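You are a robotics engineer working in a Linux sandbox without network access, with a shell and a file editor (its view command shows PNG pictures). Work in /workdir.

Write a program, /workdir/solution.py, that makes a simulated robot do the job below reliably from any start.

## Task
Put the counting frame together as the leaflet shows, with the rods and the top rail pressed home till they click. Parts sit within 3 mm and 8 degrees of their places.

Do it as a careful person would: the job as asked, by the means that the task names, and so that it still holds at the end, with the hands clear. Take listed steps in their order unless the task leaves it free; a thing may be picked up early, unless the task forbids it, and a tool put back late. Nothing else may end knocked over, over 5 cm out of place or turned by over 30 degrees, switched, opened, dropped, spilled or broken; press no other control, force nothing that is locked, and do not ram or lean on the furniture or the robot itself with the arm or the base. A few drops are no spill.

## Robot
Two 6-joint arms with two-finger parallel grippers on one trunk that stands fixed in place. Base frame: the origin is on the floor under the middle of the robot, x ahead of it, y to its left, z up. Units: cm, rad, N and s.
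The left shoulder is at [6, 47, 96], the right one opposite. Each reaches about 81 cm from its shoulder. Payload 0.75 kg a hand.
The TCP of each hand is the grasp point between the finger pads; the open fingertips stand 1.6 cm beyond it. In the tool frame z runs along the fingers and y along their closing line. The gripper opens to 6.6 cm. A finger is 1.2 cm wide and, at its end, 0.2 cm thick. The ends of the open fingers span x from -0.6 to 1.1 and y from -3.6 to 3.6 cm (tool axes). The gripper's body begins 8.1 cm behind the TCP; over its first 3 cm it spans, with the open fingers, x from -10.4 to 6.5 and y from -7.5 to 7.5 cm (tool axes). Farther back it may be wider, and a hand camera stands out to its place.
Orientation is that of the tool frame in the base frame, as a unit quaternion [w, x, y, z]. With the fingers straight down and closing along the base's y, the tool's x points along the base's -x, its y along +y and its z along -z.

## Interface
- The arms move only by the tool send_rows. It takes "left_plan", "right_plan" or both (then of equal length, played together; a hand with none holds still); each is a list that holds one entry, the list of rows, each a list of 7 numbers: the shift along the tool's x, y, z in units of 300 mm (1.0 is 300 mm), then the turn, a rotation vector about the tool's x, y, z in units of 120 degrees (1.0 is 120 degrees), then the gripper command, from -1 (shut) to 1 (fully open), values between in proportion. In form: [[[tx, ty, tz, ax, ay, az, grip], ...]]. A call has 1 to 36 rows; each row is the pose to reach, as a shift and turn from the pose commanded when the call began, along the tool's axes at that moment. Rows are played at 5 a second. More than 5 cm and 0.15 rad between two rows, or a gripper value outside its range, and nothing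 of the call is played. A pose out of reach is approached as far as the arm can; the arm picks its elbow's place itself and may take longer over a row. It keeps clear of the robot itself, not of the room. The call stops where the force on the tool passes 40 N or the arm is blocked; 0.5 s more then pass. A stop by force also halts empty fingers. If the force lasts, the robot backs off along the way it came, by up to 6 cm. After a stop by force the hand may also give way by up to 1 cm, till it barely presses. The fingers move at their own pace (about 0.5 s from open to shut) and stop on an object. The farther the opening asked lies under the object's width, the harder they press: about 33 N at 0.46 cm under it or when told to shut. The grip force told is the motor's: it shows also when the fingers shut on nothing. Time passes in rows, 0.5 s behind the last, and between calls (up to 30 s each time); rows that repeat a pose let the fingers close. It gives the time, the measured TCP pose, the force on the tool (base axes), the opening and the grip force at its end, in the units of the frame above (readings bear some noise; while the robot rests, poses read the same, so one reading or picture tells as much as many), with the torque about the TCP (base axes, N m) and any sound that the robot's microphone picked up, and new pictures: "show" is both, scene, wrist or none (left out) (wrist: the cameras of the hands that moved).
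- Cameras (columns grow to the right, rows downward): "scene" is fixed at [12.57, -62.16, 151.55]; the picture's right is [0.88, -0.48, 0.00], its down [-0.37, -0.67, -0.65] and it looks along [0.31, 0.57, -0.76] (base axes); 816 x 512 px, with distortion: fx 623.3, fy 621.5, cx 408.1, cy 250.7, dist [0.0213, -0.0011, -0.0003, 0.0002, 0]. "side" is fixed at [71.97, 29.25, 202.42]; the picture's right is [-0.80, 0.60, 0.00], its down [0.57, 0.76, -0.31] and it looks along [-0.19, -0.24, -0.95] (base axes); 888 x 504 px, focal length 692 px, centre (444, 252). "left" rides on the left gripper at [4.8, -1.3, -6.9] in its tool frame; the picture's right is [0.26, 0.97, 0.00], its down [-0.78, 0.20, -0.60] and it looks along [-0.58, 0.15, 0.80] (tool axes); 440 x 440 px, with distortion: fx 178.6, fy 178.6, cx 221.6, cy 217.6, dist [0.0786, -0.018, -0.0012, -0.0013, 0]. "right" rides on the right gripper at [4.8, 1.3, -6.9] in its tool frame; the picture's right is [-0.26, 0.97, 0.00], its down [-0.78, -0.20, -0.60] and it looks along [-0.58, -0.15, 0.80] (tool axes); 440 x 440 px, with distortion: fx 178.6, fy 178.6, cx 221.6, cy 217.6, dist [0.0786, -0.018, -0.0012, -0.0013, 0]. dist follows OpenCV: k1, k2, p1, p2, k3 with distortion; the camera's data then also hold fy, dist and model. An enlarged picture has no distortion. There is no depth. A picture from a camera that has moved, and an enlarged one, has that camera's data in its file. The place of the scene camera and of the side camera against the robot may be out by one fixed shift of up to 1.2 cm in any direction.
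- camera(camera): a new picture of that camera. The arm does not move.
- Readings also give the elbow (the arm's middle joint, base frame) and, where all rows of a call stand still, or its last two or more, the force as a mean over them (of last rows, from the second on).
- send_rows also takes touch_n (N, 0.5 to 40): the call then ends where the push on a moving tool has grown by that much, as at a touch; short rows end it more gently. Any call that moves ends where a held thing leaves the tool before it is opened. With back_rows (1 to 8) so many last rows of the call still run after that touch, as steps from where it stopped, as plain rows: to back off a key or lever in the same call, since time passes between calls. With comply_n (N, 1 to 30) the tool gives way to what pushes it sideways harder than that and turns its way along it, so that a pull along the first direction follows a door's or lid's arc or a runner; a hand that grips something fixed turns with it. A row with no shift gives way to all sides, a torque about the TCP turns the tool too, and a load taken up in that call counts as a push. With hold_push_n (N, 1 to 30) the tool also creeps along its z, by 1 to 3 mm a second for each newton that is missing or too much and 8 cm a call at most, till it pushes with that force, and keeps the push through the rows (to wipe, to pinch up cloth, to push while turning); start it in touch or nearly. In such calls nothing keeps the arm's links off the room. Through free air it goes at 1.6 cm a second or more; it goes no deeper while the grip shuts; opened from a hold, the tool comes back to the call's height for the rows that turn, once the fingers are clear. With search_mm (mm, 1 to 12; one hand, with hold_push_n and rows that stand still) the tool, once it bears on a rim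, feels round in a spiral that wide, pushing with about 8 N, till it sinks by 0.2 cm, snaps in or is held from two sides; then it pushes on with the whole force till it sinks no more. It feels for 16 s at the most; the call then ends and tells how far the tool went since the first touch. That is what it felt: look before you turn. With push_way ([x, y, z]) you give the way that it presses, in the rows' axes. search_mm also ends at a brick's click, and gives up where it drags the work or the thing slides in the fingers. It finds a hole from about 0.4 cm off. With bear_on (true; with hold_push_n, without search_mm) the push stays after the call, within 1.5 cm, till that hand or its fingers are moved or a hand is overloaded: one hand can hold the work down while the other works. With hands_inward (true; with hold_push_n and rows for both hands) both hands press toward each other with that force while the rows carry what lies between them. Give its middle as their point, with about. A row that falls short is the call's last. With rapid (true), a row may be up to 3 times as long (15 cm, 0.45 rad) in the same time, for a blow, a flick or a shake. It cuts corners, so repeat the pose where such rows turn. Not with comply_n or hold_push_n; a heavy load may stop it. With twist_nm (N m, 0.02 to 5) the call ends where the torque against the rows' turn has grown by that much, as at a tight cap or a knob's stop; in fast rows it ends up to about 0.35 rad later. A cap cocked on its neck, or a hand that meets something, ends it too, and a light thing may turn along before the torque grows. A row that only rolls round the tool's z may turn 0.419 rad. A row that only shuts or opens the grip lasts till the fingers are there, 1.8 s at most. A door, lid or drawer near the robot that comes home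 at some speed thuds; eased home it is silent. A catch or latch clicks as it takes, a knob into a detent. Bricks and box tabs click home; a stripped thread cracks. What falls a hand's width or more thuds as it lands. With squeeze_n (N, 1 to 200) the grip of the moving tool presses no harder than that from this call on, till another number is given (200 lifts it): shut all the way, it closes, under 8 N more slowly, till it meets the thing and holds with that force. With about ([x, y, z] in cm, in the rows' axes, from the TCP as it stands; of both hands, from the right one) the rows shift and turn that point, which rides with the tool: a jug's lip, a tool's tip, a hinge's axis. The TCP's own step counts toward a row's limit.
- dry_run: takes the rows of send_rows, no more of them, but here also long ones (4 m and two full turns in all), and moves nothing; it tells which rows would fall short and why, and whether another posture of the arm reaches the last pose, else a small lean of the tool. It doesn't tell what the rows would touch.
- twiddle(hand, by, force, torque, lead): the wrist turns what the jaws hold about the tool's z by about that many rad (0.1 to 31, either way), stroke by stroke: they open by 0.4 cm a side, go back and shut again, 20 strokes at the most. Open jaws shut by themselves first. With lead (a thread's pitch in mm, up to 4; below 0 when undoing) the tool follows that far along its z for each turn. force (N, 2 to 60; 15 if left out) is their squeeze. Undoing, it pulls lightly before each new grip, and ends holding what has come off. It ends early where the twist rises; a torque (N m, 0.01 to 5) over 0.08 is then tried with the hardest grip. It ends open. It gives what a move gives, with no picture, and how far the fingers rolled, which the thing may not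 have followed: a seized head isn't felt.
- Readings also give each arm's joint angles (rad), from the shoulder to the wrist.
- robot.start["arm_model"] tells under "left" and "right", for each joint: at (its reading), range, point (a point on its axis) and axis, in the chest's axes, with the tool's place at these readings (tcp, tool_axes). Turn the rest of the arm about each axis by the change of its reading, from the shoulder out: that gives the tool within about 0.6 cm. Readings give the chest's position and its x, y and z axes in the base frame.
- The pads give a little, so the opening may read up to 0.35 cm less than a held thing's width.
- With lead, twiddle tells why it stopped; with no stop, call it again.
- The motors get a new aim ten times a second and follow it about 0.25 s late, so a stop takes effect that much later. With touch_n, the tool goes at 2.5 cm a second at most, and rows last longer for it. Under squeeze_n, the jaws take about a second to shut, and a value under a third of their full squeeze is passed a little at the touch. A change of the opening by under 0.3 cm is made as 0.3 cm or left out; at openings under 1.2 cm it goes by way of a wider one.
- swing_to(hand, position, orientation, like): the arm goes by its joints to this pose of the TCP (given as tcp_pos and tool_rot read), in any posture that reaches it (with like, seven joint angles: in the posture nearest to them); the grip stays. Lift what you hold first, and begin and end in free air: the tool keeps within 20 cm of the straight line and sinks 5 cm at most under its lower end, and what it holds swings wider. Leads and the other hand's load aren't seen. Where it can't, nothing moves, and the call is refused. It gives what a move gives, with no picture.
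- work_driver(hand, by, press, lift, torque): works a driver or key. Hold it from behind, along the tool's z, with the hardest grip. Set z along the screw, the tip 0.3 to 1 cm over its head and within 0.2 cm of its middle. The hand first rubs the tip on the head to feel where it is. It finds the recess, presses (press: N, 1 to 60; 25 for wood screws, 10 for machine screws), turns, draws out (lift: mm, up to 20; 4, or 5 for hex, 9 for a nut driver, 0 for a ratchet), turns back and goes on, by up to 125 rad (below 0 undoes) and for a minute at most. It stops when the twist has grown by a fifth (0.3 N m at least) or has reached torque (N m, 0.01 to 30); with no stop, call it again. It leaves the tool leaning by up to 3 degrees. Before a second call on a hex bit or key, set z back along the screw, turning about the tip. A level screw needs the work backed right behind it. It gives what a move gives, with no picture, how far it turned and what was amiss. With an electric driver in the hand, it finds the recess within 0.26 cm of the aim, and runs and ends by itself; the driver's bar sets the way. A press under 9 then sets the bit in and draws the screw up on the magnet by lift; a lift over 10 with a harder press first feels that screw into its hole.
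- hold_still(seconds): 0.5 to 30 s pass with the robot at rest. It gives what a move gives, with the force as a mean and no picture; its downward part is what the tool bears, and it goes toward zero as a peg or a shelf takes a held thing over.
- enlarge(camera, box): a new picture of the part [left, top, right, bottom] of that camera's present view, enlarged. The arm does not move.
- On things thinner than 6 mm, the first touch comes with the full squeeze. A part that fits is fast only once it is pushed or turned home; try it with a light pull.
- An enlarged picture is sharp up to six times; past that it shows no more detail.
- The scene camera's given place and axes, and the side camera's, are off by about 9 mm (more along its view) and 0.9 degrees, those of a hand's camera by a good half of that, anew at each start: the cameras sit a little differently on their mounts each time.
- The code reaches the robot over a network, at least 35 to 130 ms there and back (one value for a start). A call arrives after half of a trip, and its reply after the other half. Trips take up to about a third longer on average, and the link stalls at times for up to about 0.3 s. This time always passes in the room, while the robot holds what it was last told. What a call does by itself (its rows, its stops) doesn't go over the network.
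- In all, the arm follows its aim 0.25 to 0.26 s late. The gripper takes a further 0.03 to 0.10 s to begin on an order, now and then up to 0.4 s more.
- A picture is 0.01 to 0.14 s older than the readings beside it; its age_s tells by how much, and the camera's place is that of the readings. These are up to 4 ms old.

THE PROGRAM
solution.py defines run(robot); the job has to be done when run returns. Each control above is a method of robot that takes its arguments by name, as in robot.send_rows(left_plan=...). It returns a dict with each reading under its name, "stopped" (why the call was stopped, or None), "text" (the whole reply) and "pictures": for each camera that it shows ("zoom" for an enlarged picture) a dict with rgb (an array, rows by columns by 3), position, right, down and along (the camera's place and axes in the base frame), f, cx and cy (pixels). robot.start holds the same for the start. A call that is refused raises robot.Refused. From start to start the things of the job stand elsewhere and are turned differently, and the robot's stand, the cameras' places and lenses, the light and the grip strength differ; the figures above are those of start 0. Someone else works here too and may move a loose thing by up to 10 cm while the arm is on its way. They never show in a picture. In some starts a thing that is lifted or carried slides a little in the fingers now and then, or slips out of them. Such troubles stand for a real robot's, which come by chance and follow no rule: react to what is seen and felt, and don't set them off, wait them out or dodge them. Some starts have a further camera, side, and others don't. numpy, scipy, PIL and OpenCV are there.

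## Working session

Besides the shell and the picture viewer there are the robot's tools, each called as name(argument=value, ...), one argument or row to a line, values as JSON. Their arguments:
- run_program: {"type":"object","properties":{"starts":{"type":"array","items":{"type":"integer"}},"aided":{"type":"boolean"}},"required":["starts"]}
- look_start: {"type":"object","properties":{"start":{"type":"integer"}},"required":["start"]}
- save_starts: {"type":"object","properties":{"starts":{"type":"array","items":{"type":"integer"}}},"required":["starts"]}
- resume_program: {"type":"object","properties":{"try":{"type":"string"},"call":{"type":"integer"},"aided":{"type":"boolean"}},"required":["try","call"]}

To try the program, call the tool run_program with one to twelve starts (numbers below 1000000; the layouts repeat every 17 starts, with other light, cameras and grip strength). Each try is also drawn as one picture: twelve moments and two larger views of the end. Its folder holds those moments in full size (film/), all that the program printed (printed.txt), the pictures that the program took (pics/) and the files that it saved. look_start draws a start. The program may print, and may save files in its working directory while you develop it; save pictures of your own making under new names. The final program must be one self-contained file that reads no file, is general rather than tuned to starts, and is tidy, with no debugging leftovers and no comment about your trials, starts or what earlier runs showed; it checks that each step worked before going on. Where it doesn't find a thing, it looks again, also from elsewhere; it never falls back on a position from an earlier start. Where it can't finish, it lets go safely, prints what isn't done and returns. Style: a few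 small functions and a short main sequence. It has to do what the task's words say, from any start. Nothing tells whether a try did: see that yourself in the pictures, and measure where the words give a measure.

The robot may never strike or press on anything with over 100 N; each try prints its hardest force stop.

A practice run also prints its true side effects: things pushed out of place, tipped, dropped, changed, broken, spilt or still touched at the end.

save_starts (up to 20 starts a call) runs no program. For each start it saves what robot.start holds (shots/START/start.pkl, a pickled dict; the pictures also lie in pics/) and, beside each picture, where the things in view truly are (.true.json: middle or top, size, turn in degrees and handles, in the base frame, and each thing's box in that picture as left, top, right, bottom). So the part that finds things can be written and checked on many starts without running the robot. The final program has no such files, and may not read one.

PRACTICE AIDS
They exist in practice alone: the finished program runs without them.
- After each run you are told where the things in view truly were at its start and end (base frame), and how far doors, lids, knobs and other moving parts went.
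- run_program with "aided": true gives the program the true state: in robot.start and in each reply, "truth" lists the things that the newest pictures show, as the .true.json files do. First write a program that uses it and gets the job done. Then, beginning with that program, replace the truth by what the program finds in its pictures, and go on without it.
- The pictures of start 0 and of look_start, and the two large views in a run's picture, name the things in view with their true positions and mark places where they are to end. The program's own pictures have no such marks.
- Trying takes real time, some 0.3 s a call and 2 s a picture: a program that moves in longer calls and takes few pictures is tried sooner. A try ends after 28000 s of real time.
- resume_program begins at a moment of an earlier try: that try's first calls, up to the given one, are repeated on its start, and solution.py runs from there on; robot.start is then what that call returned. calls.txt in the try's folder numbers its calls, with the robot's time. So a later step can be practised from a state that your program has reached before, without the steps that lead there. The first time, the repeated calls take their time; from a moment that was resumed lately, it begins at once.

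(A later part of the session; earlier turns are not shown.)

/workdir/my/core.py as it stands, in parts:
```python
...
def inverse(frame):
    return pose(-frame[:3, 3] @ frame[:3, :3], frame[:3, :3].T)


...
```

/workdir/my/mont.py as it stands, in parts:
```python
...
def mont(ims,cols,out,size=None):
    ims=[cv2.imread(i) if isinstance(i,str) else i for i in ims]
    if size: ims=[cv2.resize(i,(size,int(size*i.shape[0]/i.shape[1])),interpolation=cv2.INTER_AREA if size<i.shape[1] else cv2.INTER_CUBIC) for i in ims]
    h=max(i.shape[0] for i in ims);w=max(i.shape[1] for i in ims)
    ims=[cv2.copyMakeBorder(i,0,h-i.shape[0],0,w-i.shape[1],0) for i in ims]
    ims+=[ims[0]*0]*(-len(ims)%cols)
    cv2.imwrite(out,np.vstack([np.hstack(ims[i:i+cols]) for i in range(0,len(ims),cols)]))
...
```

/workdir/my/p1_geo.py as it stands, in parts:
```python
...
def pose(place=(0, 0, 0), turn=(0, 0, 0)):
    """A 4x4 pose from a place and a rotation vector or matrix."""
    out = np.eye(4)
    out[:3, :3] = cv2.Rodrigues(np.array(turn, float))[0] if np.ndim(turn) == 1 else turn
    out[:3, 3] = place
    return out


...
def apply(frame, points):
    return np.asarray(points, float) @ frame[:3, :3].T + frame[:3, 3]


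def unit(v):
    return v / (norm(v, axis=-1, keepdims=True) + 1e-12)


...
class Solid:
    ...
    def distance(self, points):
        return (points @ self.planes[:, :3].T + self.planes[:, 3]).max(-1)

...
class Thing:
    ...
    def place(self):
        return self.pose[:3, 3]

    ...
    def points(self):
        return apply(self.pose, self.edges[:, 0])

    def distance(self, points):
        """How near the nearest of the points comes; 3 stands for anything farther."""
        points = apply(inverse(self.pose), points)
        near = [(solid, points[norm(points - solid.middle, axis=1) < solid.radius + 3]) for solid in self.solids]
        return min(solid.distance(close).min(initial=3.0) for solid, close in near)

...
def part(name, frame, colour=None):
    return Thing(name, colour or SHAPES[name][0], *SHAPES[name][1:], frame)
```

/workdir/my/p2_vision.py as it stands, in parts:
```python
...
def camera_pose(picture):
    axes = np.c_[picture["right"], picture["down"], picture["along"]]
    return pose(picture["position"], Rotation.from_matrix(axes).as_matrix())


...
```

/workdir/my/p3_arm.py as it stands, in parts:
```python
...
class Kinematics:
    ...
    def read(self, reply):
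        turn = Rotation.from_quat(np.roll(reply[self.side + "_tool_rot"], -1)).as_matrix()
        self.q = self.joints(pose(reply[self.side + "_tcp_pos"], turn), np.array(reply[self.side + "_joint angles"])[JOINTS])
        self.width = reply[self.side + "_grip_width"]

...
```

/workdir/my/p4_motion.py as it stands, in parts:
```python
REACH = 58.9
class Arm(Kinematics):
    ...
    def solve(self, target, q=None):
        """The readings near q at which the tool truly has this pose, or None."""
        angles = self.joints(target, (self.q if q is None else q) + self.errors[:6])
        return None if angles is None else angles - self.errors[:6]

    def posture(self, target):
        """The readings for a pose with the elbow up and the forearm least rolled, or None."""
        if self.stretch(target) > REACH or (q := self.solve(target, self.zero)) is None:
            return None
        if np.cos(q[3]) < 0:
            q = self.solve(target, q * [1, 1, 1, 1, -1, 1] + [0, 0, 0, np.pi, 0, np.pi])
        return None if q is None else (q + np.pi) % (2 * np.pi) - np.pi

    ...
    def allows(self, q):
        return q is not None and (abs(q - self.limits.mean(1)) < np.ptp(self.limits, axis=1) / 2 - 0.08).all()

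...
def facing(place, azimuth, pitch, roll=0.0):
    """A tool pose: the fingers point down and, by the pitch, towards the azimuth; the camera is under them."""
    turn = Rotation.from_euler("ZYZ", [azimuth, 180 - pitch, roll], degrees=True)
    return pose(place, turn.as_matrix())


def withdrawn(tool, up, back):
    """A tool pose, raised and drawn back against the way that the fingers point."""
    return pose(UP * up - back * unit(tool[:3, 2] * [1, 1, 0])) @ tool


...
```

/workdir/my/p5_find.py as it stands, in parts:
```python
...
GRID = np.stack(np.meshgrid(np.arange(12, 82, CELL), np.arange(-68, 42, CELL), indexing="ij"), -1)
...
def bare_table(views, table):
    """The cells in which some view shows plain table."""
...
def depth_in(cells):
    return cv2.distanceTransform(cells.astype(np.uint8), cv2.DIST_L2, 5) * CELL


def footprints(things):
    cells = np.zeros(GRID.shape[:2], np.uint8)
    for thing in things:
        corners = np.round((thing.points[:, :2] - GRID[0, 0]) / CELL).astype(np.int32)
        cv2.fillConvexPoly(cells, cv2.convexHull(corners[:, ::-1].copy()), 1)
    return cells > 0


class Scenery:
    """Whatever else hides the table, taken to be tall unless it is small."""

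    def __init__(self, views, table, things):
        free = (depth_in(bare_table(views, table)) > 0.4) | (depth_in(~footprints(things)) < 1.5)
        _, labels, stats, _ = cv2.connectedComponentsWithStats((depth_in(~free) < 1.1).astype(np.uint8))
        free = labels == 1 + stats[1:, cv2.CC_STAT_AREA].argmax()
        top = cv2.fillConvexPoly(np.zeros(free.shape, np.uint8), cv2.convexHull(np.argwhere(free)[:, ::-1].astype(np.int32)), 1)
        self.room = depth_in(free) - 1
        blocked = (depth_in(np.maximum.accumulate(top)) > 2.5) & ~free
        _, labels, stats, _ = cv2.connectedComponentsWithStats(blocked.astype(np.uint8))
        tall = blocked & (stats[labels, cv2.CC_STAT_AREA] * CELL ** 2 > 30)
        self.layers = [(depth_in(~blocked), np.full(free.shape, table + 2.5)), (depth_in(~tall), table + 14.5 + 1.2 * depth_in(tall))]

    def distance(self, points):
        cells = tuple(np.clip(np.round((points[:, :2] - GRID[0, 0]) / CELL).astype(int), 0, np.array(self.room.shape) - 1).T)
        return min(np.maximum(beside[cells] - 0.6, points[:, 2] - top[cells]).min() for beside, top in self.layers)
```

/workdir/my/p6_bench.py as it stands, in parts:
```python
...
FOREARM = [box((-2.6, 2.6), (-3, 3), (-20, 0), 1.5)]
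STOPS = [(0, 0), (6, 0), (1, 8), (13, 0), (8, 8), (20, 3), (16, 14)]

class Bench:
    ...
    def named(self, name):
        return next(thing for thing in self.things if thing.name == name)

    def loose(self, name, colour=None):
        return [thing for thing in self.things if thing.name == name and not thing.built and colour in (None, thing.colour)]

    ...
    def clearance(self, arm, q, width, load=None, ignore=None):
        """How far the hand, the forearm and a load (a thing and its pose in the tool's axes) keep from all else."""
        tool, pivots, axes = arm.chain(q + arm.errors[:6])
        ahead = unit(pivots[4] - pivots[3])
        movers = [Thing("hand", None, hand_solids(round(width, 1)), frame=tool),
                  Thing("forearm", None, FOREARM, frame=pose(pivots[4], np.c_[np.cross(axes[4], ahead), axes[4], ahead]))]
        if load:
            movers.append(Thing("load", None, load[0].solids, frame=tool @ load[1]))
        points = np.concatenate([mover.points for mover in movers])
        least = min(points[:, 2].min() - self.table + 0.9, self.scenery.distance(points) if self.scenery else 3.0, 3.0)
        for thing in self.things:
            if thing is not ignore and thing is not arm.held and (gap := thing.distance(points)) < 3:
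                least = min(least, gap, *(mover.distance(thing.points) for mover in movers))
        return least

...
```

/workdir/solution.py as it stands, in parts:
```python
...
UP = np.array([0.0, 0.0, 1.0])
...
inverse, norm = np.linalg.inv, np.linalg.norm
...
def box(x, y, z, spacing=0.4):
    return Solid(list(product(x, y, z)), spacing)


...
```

```bash
cd /workdir/my; cat dev.py rec.py t_bench.py x_survey.py mont.py
```

```text
import pickle,sys,os,time
D=os.path.dirname(os.path.abspath(__file__))
for f in sorted(os.listdir(D)):
    if f[0]=='p' and f[1].isdigit() and f.endswith('.py'): exec(compile(open(f'{D}/{f}').read(),f,'exec'))
np.set_printoptions(precision=3,suppress=True,linewidth=200)
from mont import mont
def draw(view,traces,S=2,crop=None):
    im=cv2.resize(view.rgb.clip(0,255).astype('u1')[...,::-1],None,fx=S,fy=S,interpolation=cv2.INTER_CUBIC)
    for t in traces:
        if t.view is not view or not t.count: continue
        ok=t.matches()>0.08
        for p,o in zip(t.project(t.points),ok):
            cv2.circle(im,tuple(int(v) for v in ((p+.5)*S-.5)*8),6,(0,255,0) if o else (255,0,255),-1,cv2.LINE_AA,3)
    return im
def oldviews(run,side,start=None,tags=None):
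    L=pickle.load(open(f'{D}/../runs/{run}/log.pkl','rb'));arm=start or Kinematics(L['start'],side);V=[]
    for l in L['log']:
        r=l['r']
        if l.get('side')==side: arm.read(r)
        for c,p in r.get('pictures',{}).items():
            if (c==side or (c=='zoom' and l['tag']=='closezoom')) and (tags is None or l['tag'] in tags): V.append(View(p,arm));V[-1].tag=l['tag']
    return arm,V
import json,glob
class Done(BaseException): pass
def unpack(r):
    r=dict(r)
    if 'pictures' in r: r['pictures']={c:{**p,'rgb':cv2.imdecode(p['rgb'],1)} for c,p in r['pictures'].items()}
    return r
class Replay:
    class Refused(Exception): pass
    def __init__(s,run):
        s.dir=glob.glob(f'{D}/../runs/{run}')[0];L=pickle.load(open(s.dir+'/rec.pkl','rb'));s.start,s.log,s.i=L['start'],L['log'],0
        s.n=int(s.dir.split('start')[-1].split('_')[0])
    def truth(s): return json.load(open(f'{D}/../shots/{s.n%17}/pics/000_side.true.json'))['things']
    def __getattr__(s,name):
        def call(**kw):
            if s.i>=len(s.log): raise Done('end')
            n,k,r=s.log[s.i]
            if n!=name: raise Done(f'diverged at {s.i}: {name} vs {n}')
            s.i+=1
            if isinstance(r,str): raise s.Refused(r)
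            return unpack(r)
        return call
def allviews(run,upto=None):
    R=Replay(run);arms={s:Arm(R,s) for s in('left','right')};V=[]
    for i,(n,k,r) in enumerate(R.log[:upto]):
        if isinstance(r,str): continue
        for a in arms.values():
            if a.side+'_tcp_pos' in r: a.read(r)
        for c,p in unpack(r).get('pictures',{}).items():
            c=k['camera'] if c=='zoom' else c
            if c in arms: V.append(View(p,arms[c]));V[-1].i=i
    return R,arms,V
def cached(n):
    R,arms,V=allviews(f'007_start{n}',31);C=pickle.load(open(f'/tmp/sc_{n}.pkl','rb'))
    for s,a in arms.items(): a.errors,a.white=C['err'][s],C['white'][s]
    for v in V: v.update()
    return R,arms,V,C['tz'],[part(a,c,b) for a,b,c in C['things']]


import pickle as _pk, traceback as _tb, time as _time
class _Rec:
    def __init__(s, robot):
        s._r, s.start, s.Refused, s.log = robot, robot.start, robot.Refused, []
    def __getattr__(s, name):
        def call(**kw):
            try:
                r = getattr(s._r, name)(**kw)
            except s.Refused as e:
                s.log.append((name, kw, str(e))); raise
            k = dict(r)
            if "pictures" in k:
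                k["pictures"] = {c: {**p, "rgb": cv2.imencode(".png", p["rgb"])[1]} for c, p in r["pictures"].items()}
            s.log.append((name, kw, k))
            return r
        return call
_run = run
def run(robot):
    np.set_printoptions(precision=2, suppress=True, linewidth=200)
    rec = _Rec(robot)
    globals()["REC"] = rec
    try:
        _run(rec)
    except Exception:
        print(_tb.format_exc()[-1500:])
    finally:
        _pk.dump(dict(start=robot.start, log=rec.log), open("rec.pkl", "wb"))
from dev import *
ims=[]
for n in(0,5,16,10):
    t0=time.time();B=Bench(Replay(f'007_start{n}'))
    Bench.park0=getattr(Bench,'park0',Bench.park)
    B.survey();print(n,len(B.things),B.table,time.time()-t0,[(t.pose[:3,2]).round(3) for t in B.loose('rod')])
    S=B.scenery;im=np.dstack([S.room.clip(0,5)*40,(S.layers[0][0]==0)*120+footprints(B.things)*255,(S.layers[1][0]==0)*255]).clip(0,255).astype('u1')
    ims.append(cv2.resize(im[::-1,::-1],None,fx=1.5,fy=1.5))
    for a in B.arms: a.robot=None
    pickle.dump(B,open(f'/tmp/bench{n}.pkl','wb'))
mont(ims,2,'m.png')


def run(robot):
    arms = [Arm(robot, side) for side in ("left", "right")]
    arms[1].swing(arms[1].solve(facing(*PARK["right"])))
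    for arm in arms:
        for spec in SURVEY[arm.side]:
            q = arm.solve(facing(*spec), arm.zero)
            arm.swing(q); arm.look()
            print(arm.side, (1000 * (arm.q - q)).round(), file=open("lag.txt", "a"))
        arm.swing(arm.solve(facing(*PARK[arm.side]), arm.zero))
import sys,cv2,numpy as np
def mont(ims,cols,out,size=None):
    ims=[cv2.imread(i) if isinstance(i,str) else i for i in ims]
    if size: ims=[cv2.resize(i,(size,int(size*i.shape[0]/i.shape[1])),interpolation=cv2.INTER_AREA if size<i.shape[1] else cv2.INTER_CUBIC) for i in ims]
    h=max(i.shape[0] for i in ims);w=max(i.shape[1] for i in ims)
    ims=[cv2.copyMakeBorder(i,0,h-i.shape[0],0,w-i.shape[1],0) for i in ims]
    ims+=[ims[0]*0]*(-len(ims)%cols)
    cv2.imwrite(out,np.vstack([np.hstack(ims[i:i+cols]) for i in range(0,len(ims),cols)]))
if __name__=='__main__': mont(sys.argv[2:],int(sys.argv[1]),'/workdir/my/m.png')
```

View /workdir/start0/pics/000_scene.png

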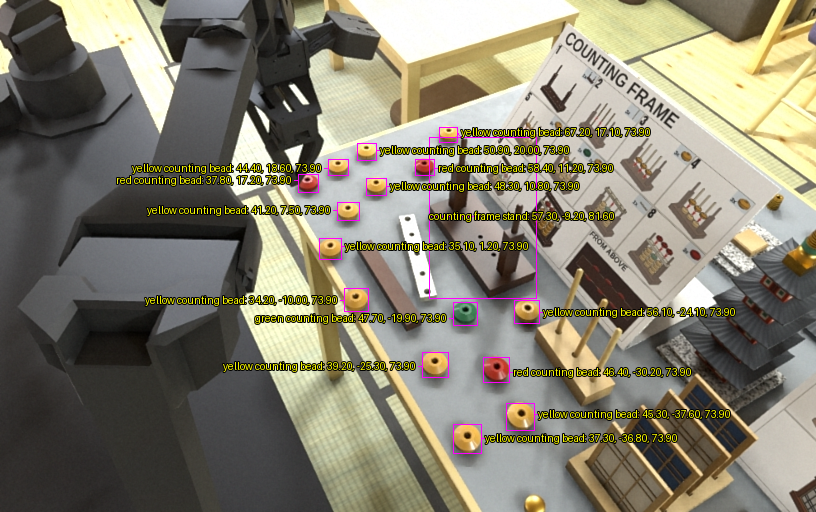

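View /workdir/my/sides.png

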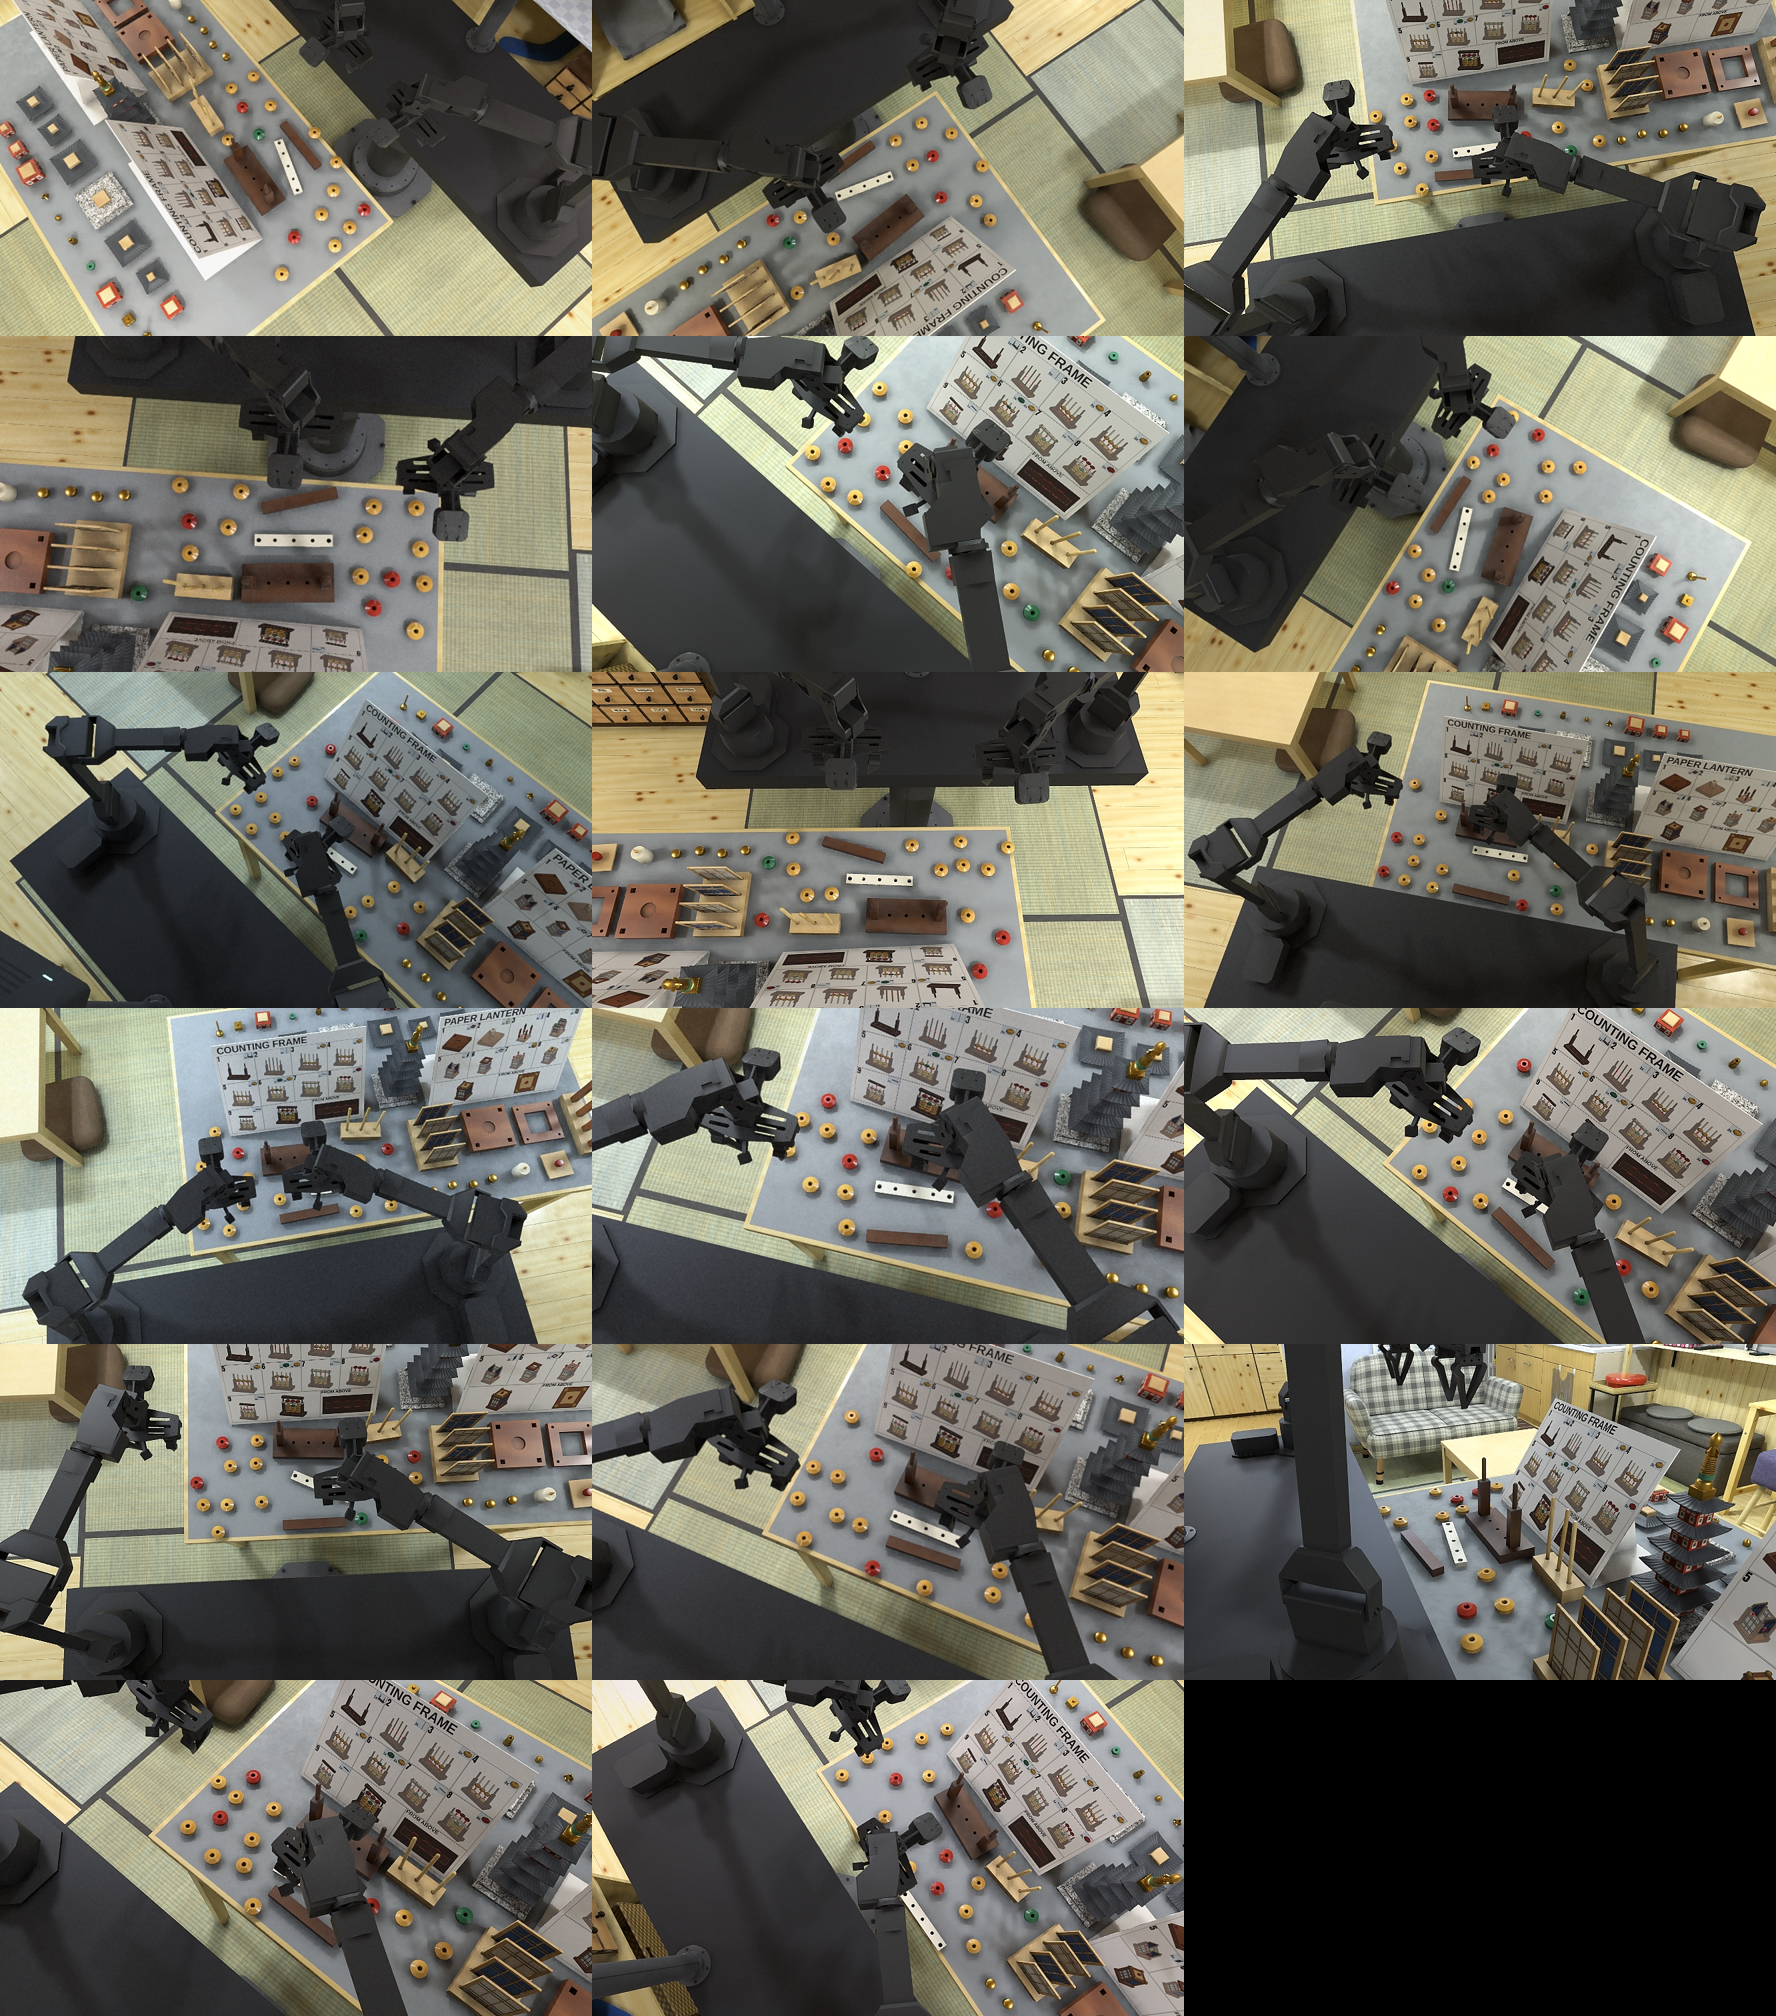

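```bash
cd /workdir/my; python - <<'E'
s=open('p5_find.py').read()
a=s.index('        free = (depth_in(bare_table'); b=s.index('        blocked = (depth_in(np.max')
s=s[:a]+'''        bare = depth_in(bare_table(views, table)) > 0.4
        top = cv2.convexHull(np.argwhere(largest(bare))[:, ::-1].astype(np.int32))
        top = cv2.fillConvexPoly(np.zeros(bare.shape, np.uint8), top, 1)
        free = largest(depth_in(~bare & (depth_in(~footprints(things)) > 1.5)) < 1.1)
        self.room = depth_in(free & (top > 0)) - 1
'''+s[b:]
s=s.replace('''class Scenery:''','''def largest(cells):
    _, labels, stats, _ = cv2.connectedComponentsWithStats(cells.astype(np.uint8))
    return labels == 1 + stats[1:, cv2.CC_STAT_AREA].argmax()


class Scenery:''').replace("np.full(free.shape, table + 2.5)","np.full(bare.shape, table + 2.5)")
open('p5_find.py','w').write(s)
E
time python t_bench.py
```

```text
0 22 73.19816773257226 16.48658013343811 [array([-0.038, -0.028,  0.999]), array([ 0.023, -0.037,  0.999]), array([0.042, 0.033, 0.999])]
5 22 73.00180446529559 16.649622678756714 [array([-0.033, -0.034,  0.999]), array([ 0.043, -0.033,  0.999]), array([0.042, 0.039, 0.998])]
16 22 73.04695308700424 16.051870346069336 [array([-0.028, -0.04 ,  0.999]), array([ 0.045, -0.032,  0.998]), array([0.036, 0.037, 0.999])]
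10 22 73.03174854709003 13.902456760406494 [array([-0.03 , -0.036,  0.999]), array([ 0.04 , -0.035,  0.999]), array([0.03 , 0.035, 0.999])]
real	1m4.174s
user	1m21.776s
sys	0m0.370s
```

View /workdir/my/m.png

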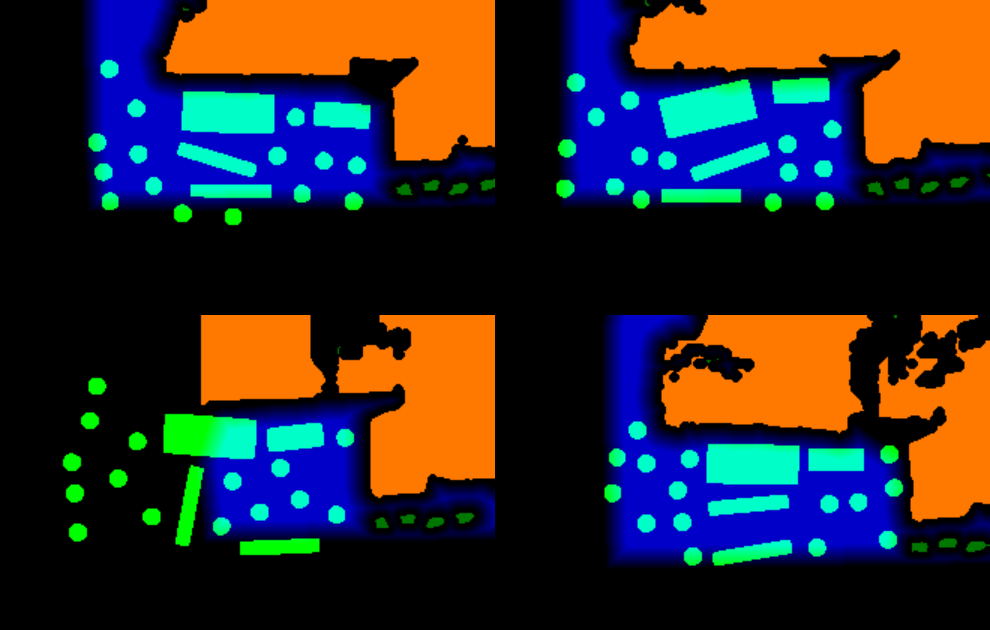

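```bash
cd /workdir/my; python - <<'E'
s=open('p5_find.py').read()
a=s.index('        bare = depth_in(bare_table'); b=s.index('        blocked = (depth_in(np.max')
s=s[:a]+'''        bare = (depth_in(bare_table(views, table)) > 0.4) & (GRID[..., 0] > min(thing.place[0] for thing in things))
        free = largest(depth_in(~bare & (depth_in(~footprints(things)) > 1.5)) < 1.1)
        top = cv2.convexHull(np.argwhere(free & bare)[:, ::-1].astype(np.int32))
        top = cv2.fillConvexPoly(np.zeros(bare.shape, np.uint8), top, 1)
        self.room = depth_in(free & (top > 0)) - 1
'''+s[b:]
open('p5_find.py','w').write(s)
E
time python t_bench.py
```

```text
0 22 73.19816773257226 16.57644534111023 [array([-0.038, -0.028,  0.999]), array([ 0.023, -0.037,  0.999]), array([0.042, 0.033, 0.999])]
5 22 73.00180446529559 15.584258556365967 [array([-0.033, -0.034,  0.999]), array([ 0.043, -0.033,  0.999]), array([0.042, 0.039, 0.998])]
16 22 73.04695308700424 16.439954042434692 [array([-0.028, -0.04 ,  0.999]), array([ 0.045, -0.032,  0.998]), array([0.036, 0.037, 0.999])]
10 22 73.03174854709003 14.479541778564453 [array([-0.03 , -0.036,  0.999]), array([ 0.04 , -0.035,  0.999]), array([0.03 , 0.035, 0.999])]
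real	1m3.722s
user	1m21.735s
sys	0m0.222s
```

View /workdir/my/m.png

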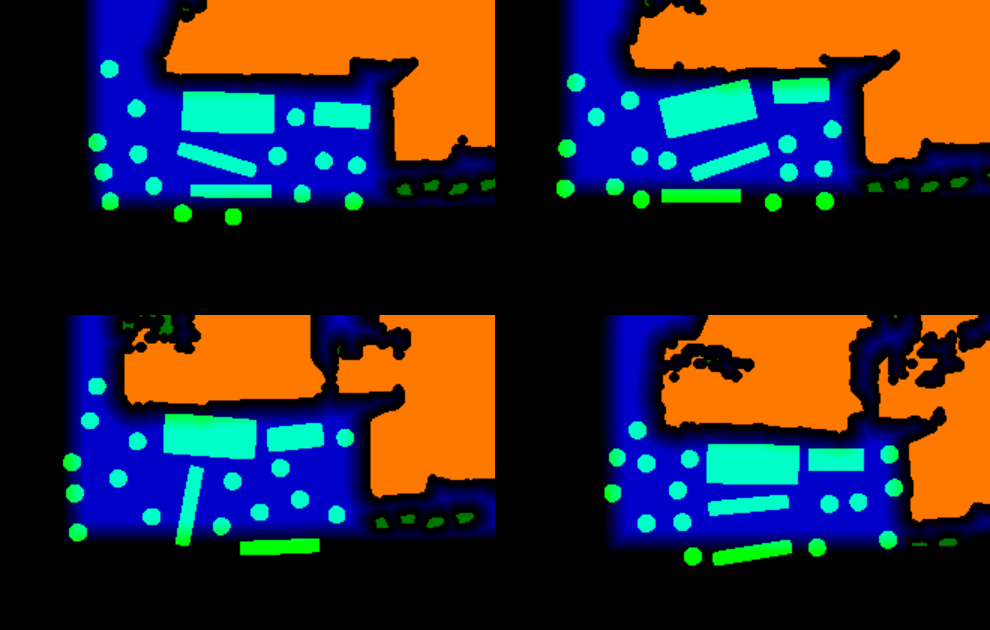

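```bash
cd /workdir/my; cat > t_plat.py <<'E'
from dev import *
ims=[]
for n in (2,7,10,14):
    S=pickle.load(open(f'../shots/{n}/start.pkl','rb'));p=S['pictures'].get('side') or S['pictures']['scene']
    C=inverse(camera_pose(p));im=p['rgb'][...,::-1].copy()
    def px(P):
        l=apply(C,P);return (l[:,:2]/l[:,2:]*p['f']+[p['cx'],p['cy']]).astype(np.int32)
    for x,col in((16,(0,0,255)),(19,(0,255,0)),(22,(255,128,0))):
        cv2.polylines(im,[px(np.array([[-10,-60,83.3],[x,-60,83.3],[x,60,83.3],[-10,60,83.3]]))],False,col,1)
    ims.append(im)
mont(ims,2,'m.png')
E
python t_plat.py
```

```text
(no output)
```

View /workdir/my/m.png

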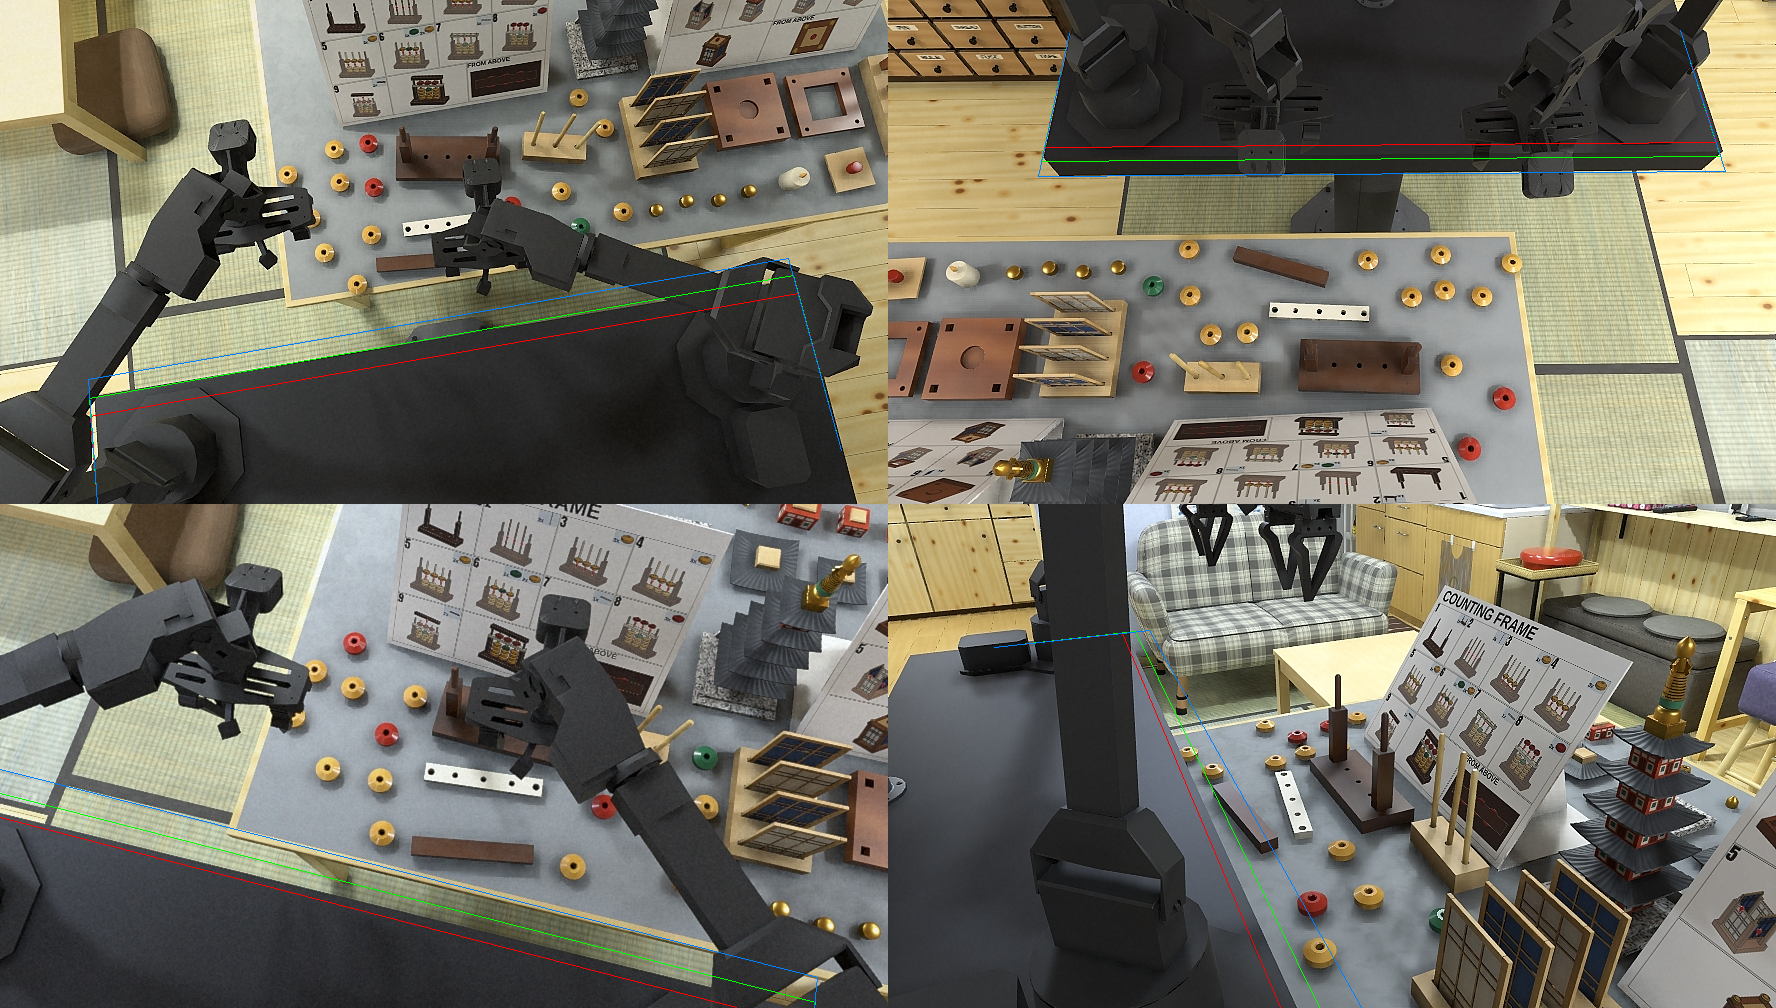

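```bash
cd /workdir/my; python - <<'E'
s=open('p6_bench.py').read()
s=s.replace('''STOPS = [''','''TRUNK = box((-30, 19.5), (-62, 62), (70, 85), 50)
STOPS = [''')
s=s.replace('''        least = min(points[:, 2].min() - self.table + 0.9, self.scenery.distance(points) if self.scenery else 3.0, 3.0)
''','''        least = min(3.0, points[:, 2].min() - self.table + 0.9, TRUNK.distance(points).min(),
                    self.scenery.distance(points) if self.scenery else 3.0)
''')
open('p6_bench.py','w').write(s)
E
cat > p7_plan.py <<'E'


# ---------------------------------------------------------------- choosing a grasp

def hold(point, finger, pitch):
    """The tool's pose in a part's axes that puts a point of the fingers on a point of the part."""
    return facing(point, 0, pitch) @ pose(-np.array(finger))


CORNER, PAD = (0.83, 0, 1.6), (0.3, 0, 0.6)
BAR_HOLDS = [hold((-5.3, 0, 0.12), CORNER, pitch) for pitch in (42, 35, 50)]
HOLDS = {"bead": [hold((0.25, 0, 0.15 - BEAD / 2), CORNER, pitch) for pitch in (45, 40, 50, 35, 54)],
         "rod": [hold((0, 0, height), PAD, pitch) for height, pitch in ((10.5, 40), (9.3, 45), (12, 35), (8.3, 50), (12.5, 30))],
         "beam": BAR_HOLDS, "rail": BAR_HOLDS}
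WIDTH = {"bead": 3.6, "rod": 0.8, "beam": 2.6, "rail": 2.6}
GAPE, SLACK = 1.6, 0.6

# The ways to a part and to its place, as (up, back) from the grasp.
TO_PART = {"bead": [(4, 1), (0, 0)], "rod": [(1, 4), (0, 0), (4.5, 0)], "beam": [(4, 0), (0, 0)], "rail": [(4, 0), (0, 0)]}
TO_PLACE = {"bead": [(4, 0), (0, 0)], "rod": [(4, 0), (0, 0), (1, 3)], "beam": [(8, 0), (0, 0), (3, 0)], "rail": [(4, 0), (0, 0)]}


def spun(frame, degrees):
    return frame @ pose(turn=UP * np.radians(degrees))


def ease(bench, arm, tool, way, width, thing):
    """How well an arm can follow a way to a tool pose: the clearance, less a little for awkward postures."""
    targets = [withdrawn(tool, *stop) for stop in way]
    if max(map(arm.stretch, targets)) > REACH:
        return -np.inf
    postures = [arm.posture(targets[0])]
    for target in targets[1:]:
        postures.append(arm.solve(target, postures[-1]) if arm.allows(postures[-1]) else None)
    if not all(map(arm.allows, postures)) or np.ptp(np.sign([q[4] for q in postures])):
        return -np.inf
    bend = min(abs(q[4]) for q in postures)
    room = min(1.0, *(bench.clearance(arm, q, width, ignore=thing) for q in postures))
    return room - 4 * max(0, 0.35 - bend) - 0.1 * max(0, max(map(arm.stretch, targets)) - REACH + 2)


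def best_spin(bench, arm, thing, frame, grasp, way, width):
    """The turn of a part's frame about its own axis, among those that look alike, that suits the arm best."""
    outward = unit((frame[:3, 3] - arm.pivots[1]) * [1, 1, 0])
    frames = [spun(frame, spin) for spin in range(0, 360, 8 if thing.name in ("bead", "rod") else 180)]
    best = -np.inf, None
    for cost, frame in sorted(((0.2 * (1 - frame[:3, 0] @ outward), frame) for frame in frames), key=lambda pair: pair[0]):
        if best[0] < 0.95 - cost:
            best = max(best, (ease(bench, arm, frame @ grasp, way, width, thing) - cost, frame), key=lambda pair: pair[0])
    return best


def plan(bench, things, place):
    """The part, arm and hold, and the part's frames at both ends, with the most room; None if nothing reaches."""
    name, best = things[0].name, (-0.1, None)
    for (rank, grasp), arm in product(enumerate(HOLDS[name]), sorted(bench.arms, key=lambda arm: arm is not bench.active)):
        cost = 0.03 * rank + 0.05 * (arm is not bench.active)
        if best[0] > 0.75 - cost:
            continue
        there, end = best_spin(bench, arm, things[0], place, grasp, TO_PLACE[name], WIDTH[name] + SLACK)
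        for thing in sorted(things, key=lambda thing: norm(thing.place - arm.pivots[1])):
            if best[0] < min(there, 0.75) - cost:
                here, start = best_spin(bench, arm, thing, thing.pose, grasp, TO_PART[name], WIDTH[name] + GAPE)
                best = max(best, (min(here, there) - cost, (thing, arm, grasp, start, end)), key=lambda pair: pair[0])
    note("plan", name, best[0])  # dev
    return best[1]
E
cat > t_plan.py <<'E'
from dev import *
def note(*a): print('  ',*a,end=' ')
import dev;dev.note=note
for n in map(int,sys.argv[1:]):
    B=pickle.load(open(f'/tmp/bench{n}.pkl','rb'));B.active=B.arms[0]
    st=B.named('stand')
    if st.pose[1,0]<0: st.pose=spun(st.pose,180)
    steps=[('rod',None,k,1.0,1.0) for k in(1,0,-1)]
    for L in range(4): steps+=[('bead','green' if (L,k)==(3,0) else 'yellow',k,15.9,BASE+BEAD*(L+.5)) for k in(1,0,-1)]
    steps+=[('beam',None,0,SHOULDER,SHOULDER)]+[('bead','red',k,15.9,SHOULDER+1.2+BEAD/2) for k in(1,0,-1)]+[('rail',None,0,16,16)]
    print('start',n)
    for name,col,k,h,hf in steps:
        t0=time.time();P=plan(B,B.loose(name,col),st.pose@pose([k*PITCH,0,h]))
        az=lambda f:round(np.degrees(np.arctan2(f[1,0],f[0,0])))
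        if P is None: print('NONE',col,[t.place for t in B.loose(name,col)]);t=B.loose(name,col)[0]
        else:
            t,arm,g,a,b=P;B.active=arm;print(col,k,arm.side,'pitch',round(np.degrees(np.arccos(-g[2,2]))),az(a),az(b),t.place,'%.1fs'%(time.time()-t0))
        t.pose=st.pose@pose([k*PITCH,0,hf]);t.built=True;t.base=st
E
python t_plan.py 0 16
```

```text
start 0
   plan rod 0.9515528905678226 None 1 right pitch 40 -1 40 [ 56.493 -29.999  74.111] 0.8s
   plan rod 0.9536316498532631 None 0 right pitch 40 -25 24 [ 56.247 -34.138  73.971] 0.5s
   plan rod 0.5858579948292593 None -1 right pitch 40 -17 -8 [ 55.914 -38.341  74.155] 1.2s
   plan bead 0.9202497899014845 yellow 1 right pitch 45 16 80 [ 37.053 -36.739  74.128] 0.1s
   plan bead 0.9461005928400191 yellow 0 right pitch 45 32 80 [ 38.757 -25.324  74.128] 0.1s
   plan bead 0.9009708893974796 yellow -1 right pitch 45 16 72 [ 45.033 -37.514  74.128] 0.1s
   plan bead 0.9202497899014845 yellow 1 right pitch 45 56 80 [33.651 -9.99  74.128] 0.1s
   plan bead 0.897215332099213 yellow 0 right pitch 45 40 80 [34.371  1.25  74.128] 0.4s
   plan bead 0.9009708893974796 yellow -1 right pitch 45 32 72 [40.488  7.658 74.128] 0.3s
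   plan bead 0.3651986406220079 yellow 1 right pitch 35 96 72 [ 55.754 -23.963  74.128] 1.9s
   plan bead -0.1 NONE yellow [array([47.579, 11.04 , 74.128]), array([43.621, 18.801, 74.128]), array([50.154, 20.281, 74.128]), array([66.494, 17.533, 74.128])]
   plan bead -0.1 NONE yellow [array([43.621, 18.801, 74.128]), array([50.154, 20.281, 74.128]), array([66.494, 17.533, 74.128])]
   plan bead 0.01803469962804885 yellow 1 left pitch 54 -32 -64 [50.154 20.281 74.128] 0.7s
   plan bead 0.8961005928400191 green 0 right pitch 45 16 80 [ 47.215 -19.823  74.128] 0.1s
   plan bead -0.1 NONE yellow [array([66.494, 17.533, 74.128])]
   plan beam 0.10742601266601359 None 0 right pitch 35 73 88 [46.333 -6.39  73.198] 0.1s
   plan bead 0.9202497899014845 red 1 right pitch 45 24 80 [ 46.038 -30.126  74.128] 0.1s
   plan bead -0.1 NONE red [array([37.041, 17.342, 74.128]), array([57.699, 11.51 , 74.128])]
   plan bead -0.1 NONE red [array([57.699, 11.51 , 74.128])]
   plan rail 0.9256702246606342 None 0 right pitch 42 89 88 [39.436 -9.487 73.198] 0.0s
start 16
   plan rod 0.8054238681210323 None 1 right pitch 40 0 38 [ 55.15  -27.959  73.877] 0.2s
   plan rod 0.9889433702480427 None 0 right pitch 40 40 22 [ 54.668 -23.788  73.85 ] 0.1s
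   plan rod 0.5698636622048536 None -1 right pitch 40 16 -10 [ 54.219 -19.586  73.852] 1.1s
   plan bead 0.9080498538613421 yellow 1 right pitch 45 24 70 [ 37.445 -33.006  73.977] 0.1s
   plan bead 0.9546083705909587 yellow 0 right pitch 45 32 78 [ 40.835 -24.84   73.977] 0.1s
   plan bead 0.9140938606831841 yellow -1 right pitch 45 80 70 [34.884 -7.367 73.977] 0.1s
   plan bead 0.9080498538613421 yellow 1 right pitch 45 16 70 [ 47.772 -20.545  73.977] 0.1s
   plan bead 0.7872075063477938 yellow 0 right pitch 45 80 78 [36.998  8.08  73.977] 0.2s
   plan bead -0.1 NONE yellow [array([33.472, 24.577, 73.977]), array([42.241, 25.222, 73.977]), array([53.696, 11.305, 73.977]), array([49.059, 25.8  , 73.977]), array([58.306, 21.861, 73.977]), array([66.005, 20.292, 73.977])]
   plan bead 0.7438211339239812 yellow 1 left pitch 50 -32 -82 [42.241 25.222 73.977] 0.6s
   plan bead 0.4080908700047318 yellow 0 left pitch 50 -24 -74 [49.059 25.8   73.977] 0.7s
   plan bead -0.1 NONE yellow [array([53.696, 11.305, 73.977]), array([58.306, 21.861, 73.977]), array([66.005, 20.292, 73.977])]
   plan bead 0.7938211339239811 yellow 1 left pitch 50 -40 -82 [58.306 21.861 73.977] 0.5s
   plan bead 0.4440288133020086 green 0 right pitch 35 -88 70 [ 54.536 -34.952  73.977] 1.7s
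   plan bead -0.1 NONE yellow [array([66.005, 20.292, 73.977])]
   plan beam 0.7078871095962228 None 0 right pitch 35 92 86 [ 30.29  -20.382  73.047] 0.0s
   plan bead 0.9080498538613421 red 1 right pitch 45 48 70 [ 37.994 -15.906  73.977] 0.1s
   plan bead 0.9600219673937442 red 0 right pitch 45 16 78 [44.877 -9.947 73.977] 0.2s
   plan bead -0.1 NONE red [array([45.461, 15.593, 73.977])]
   plan rail 0.8534584323356045 None 0 right pitch 35 -11 86 [39.406 -0.27  73.047] 0.0s
```

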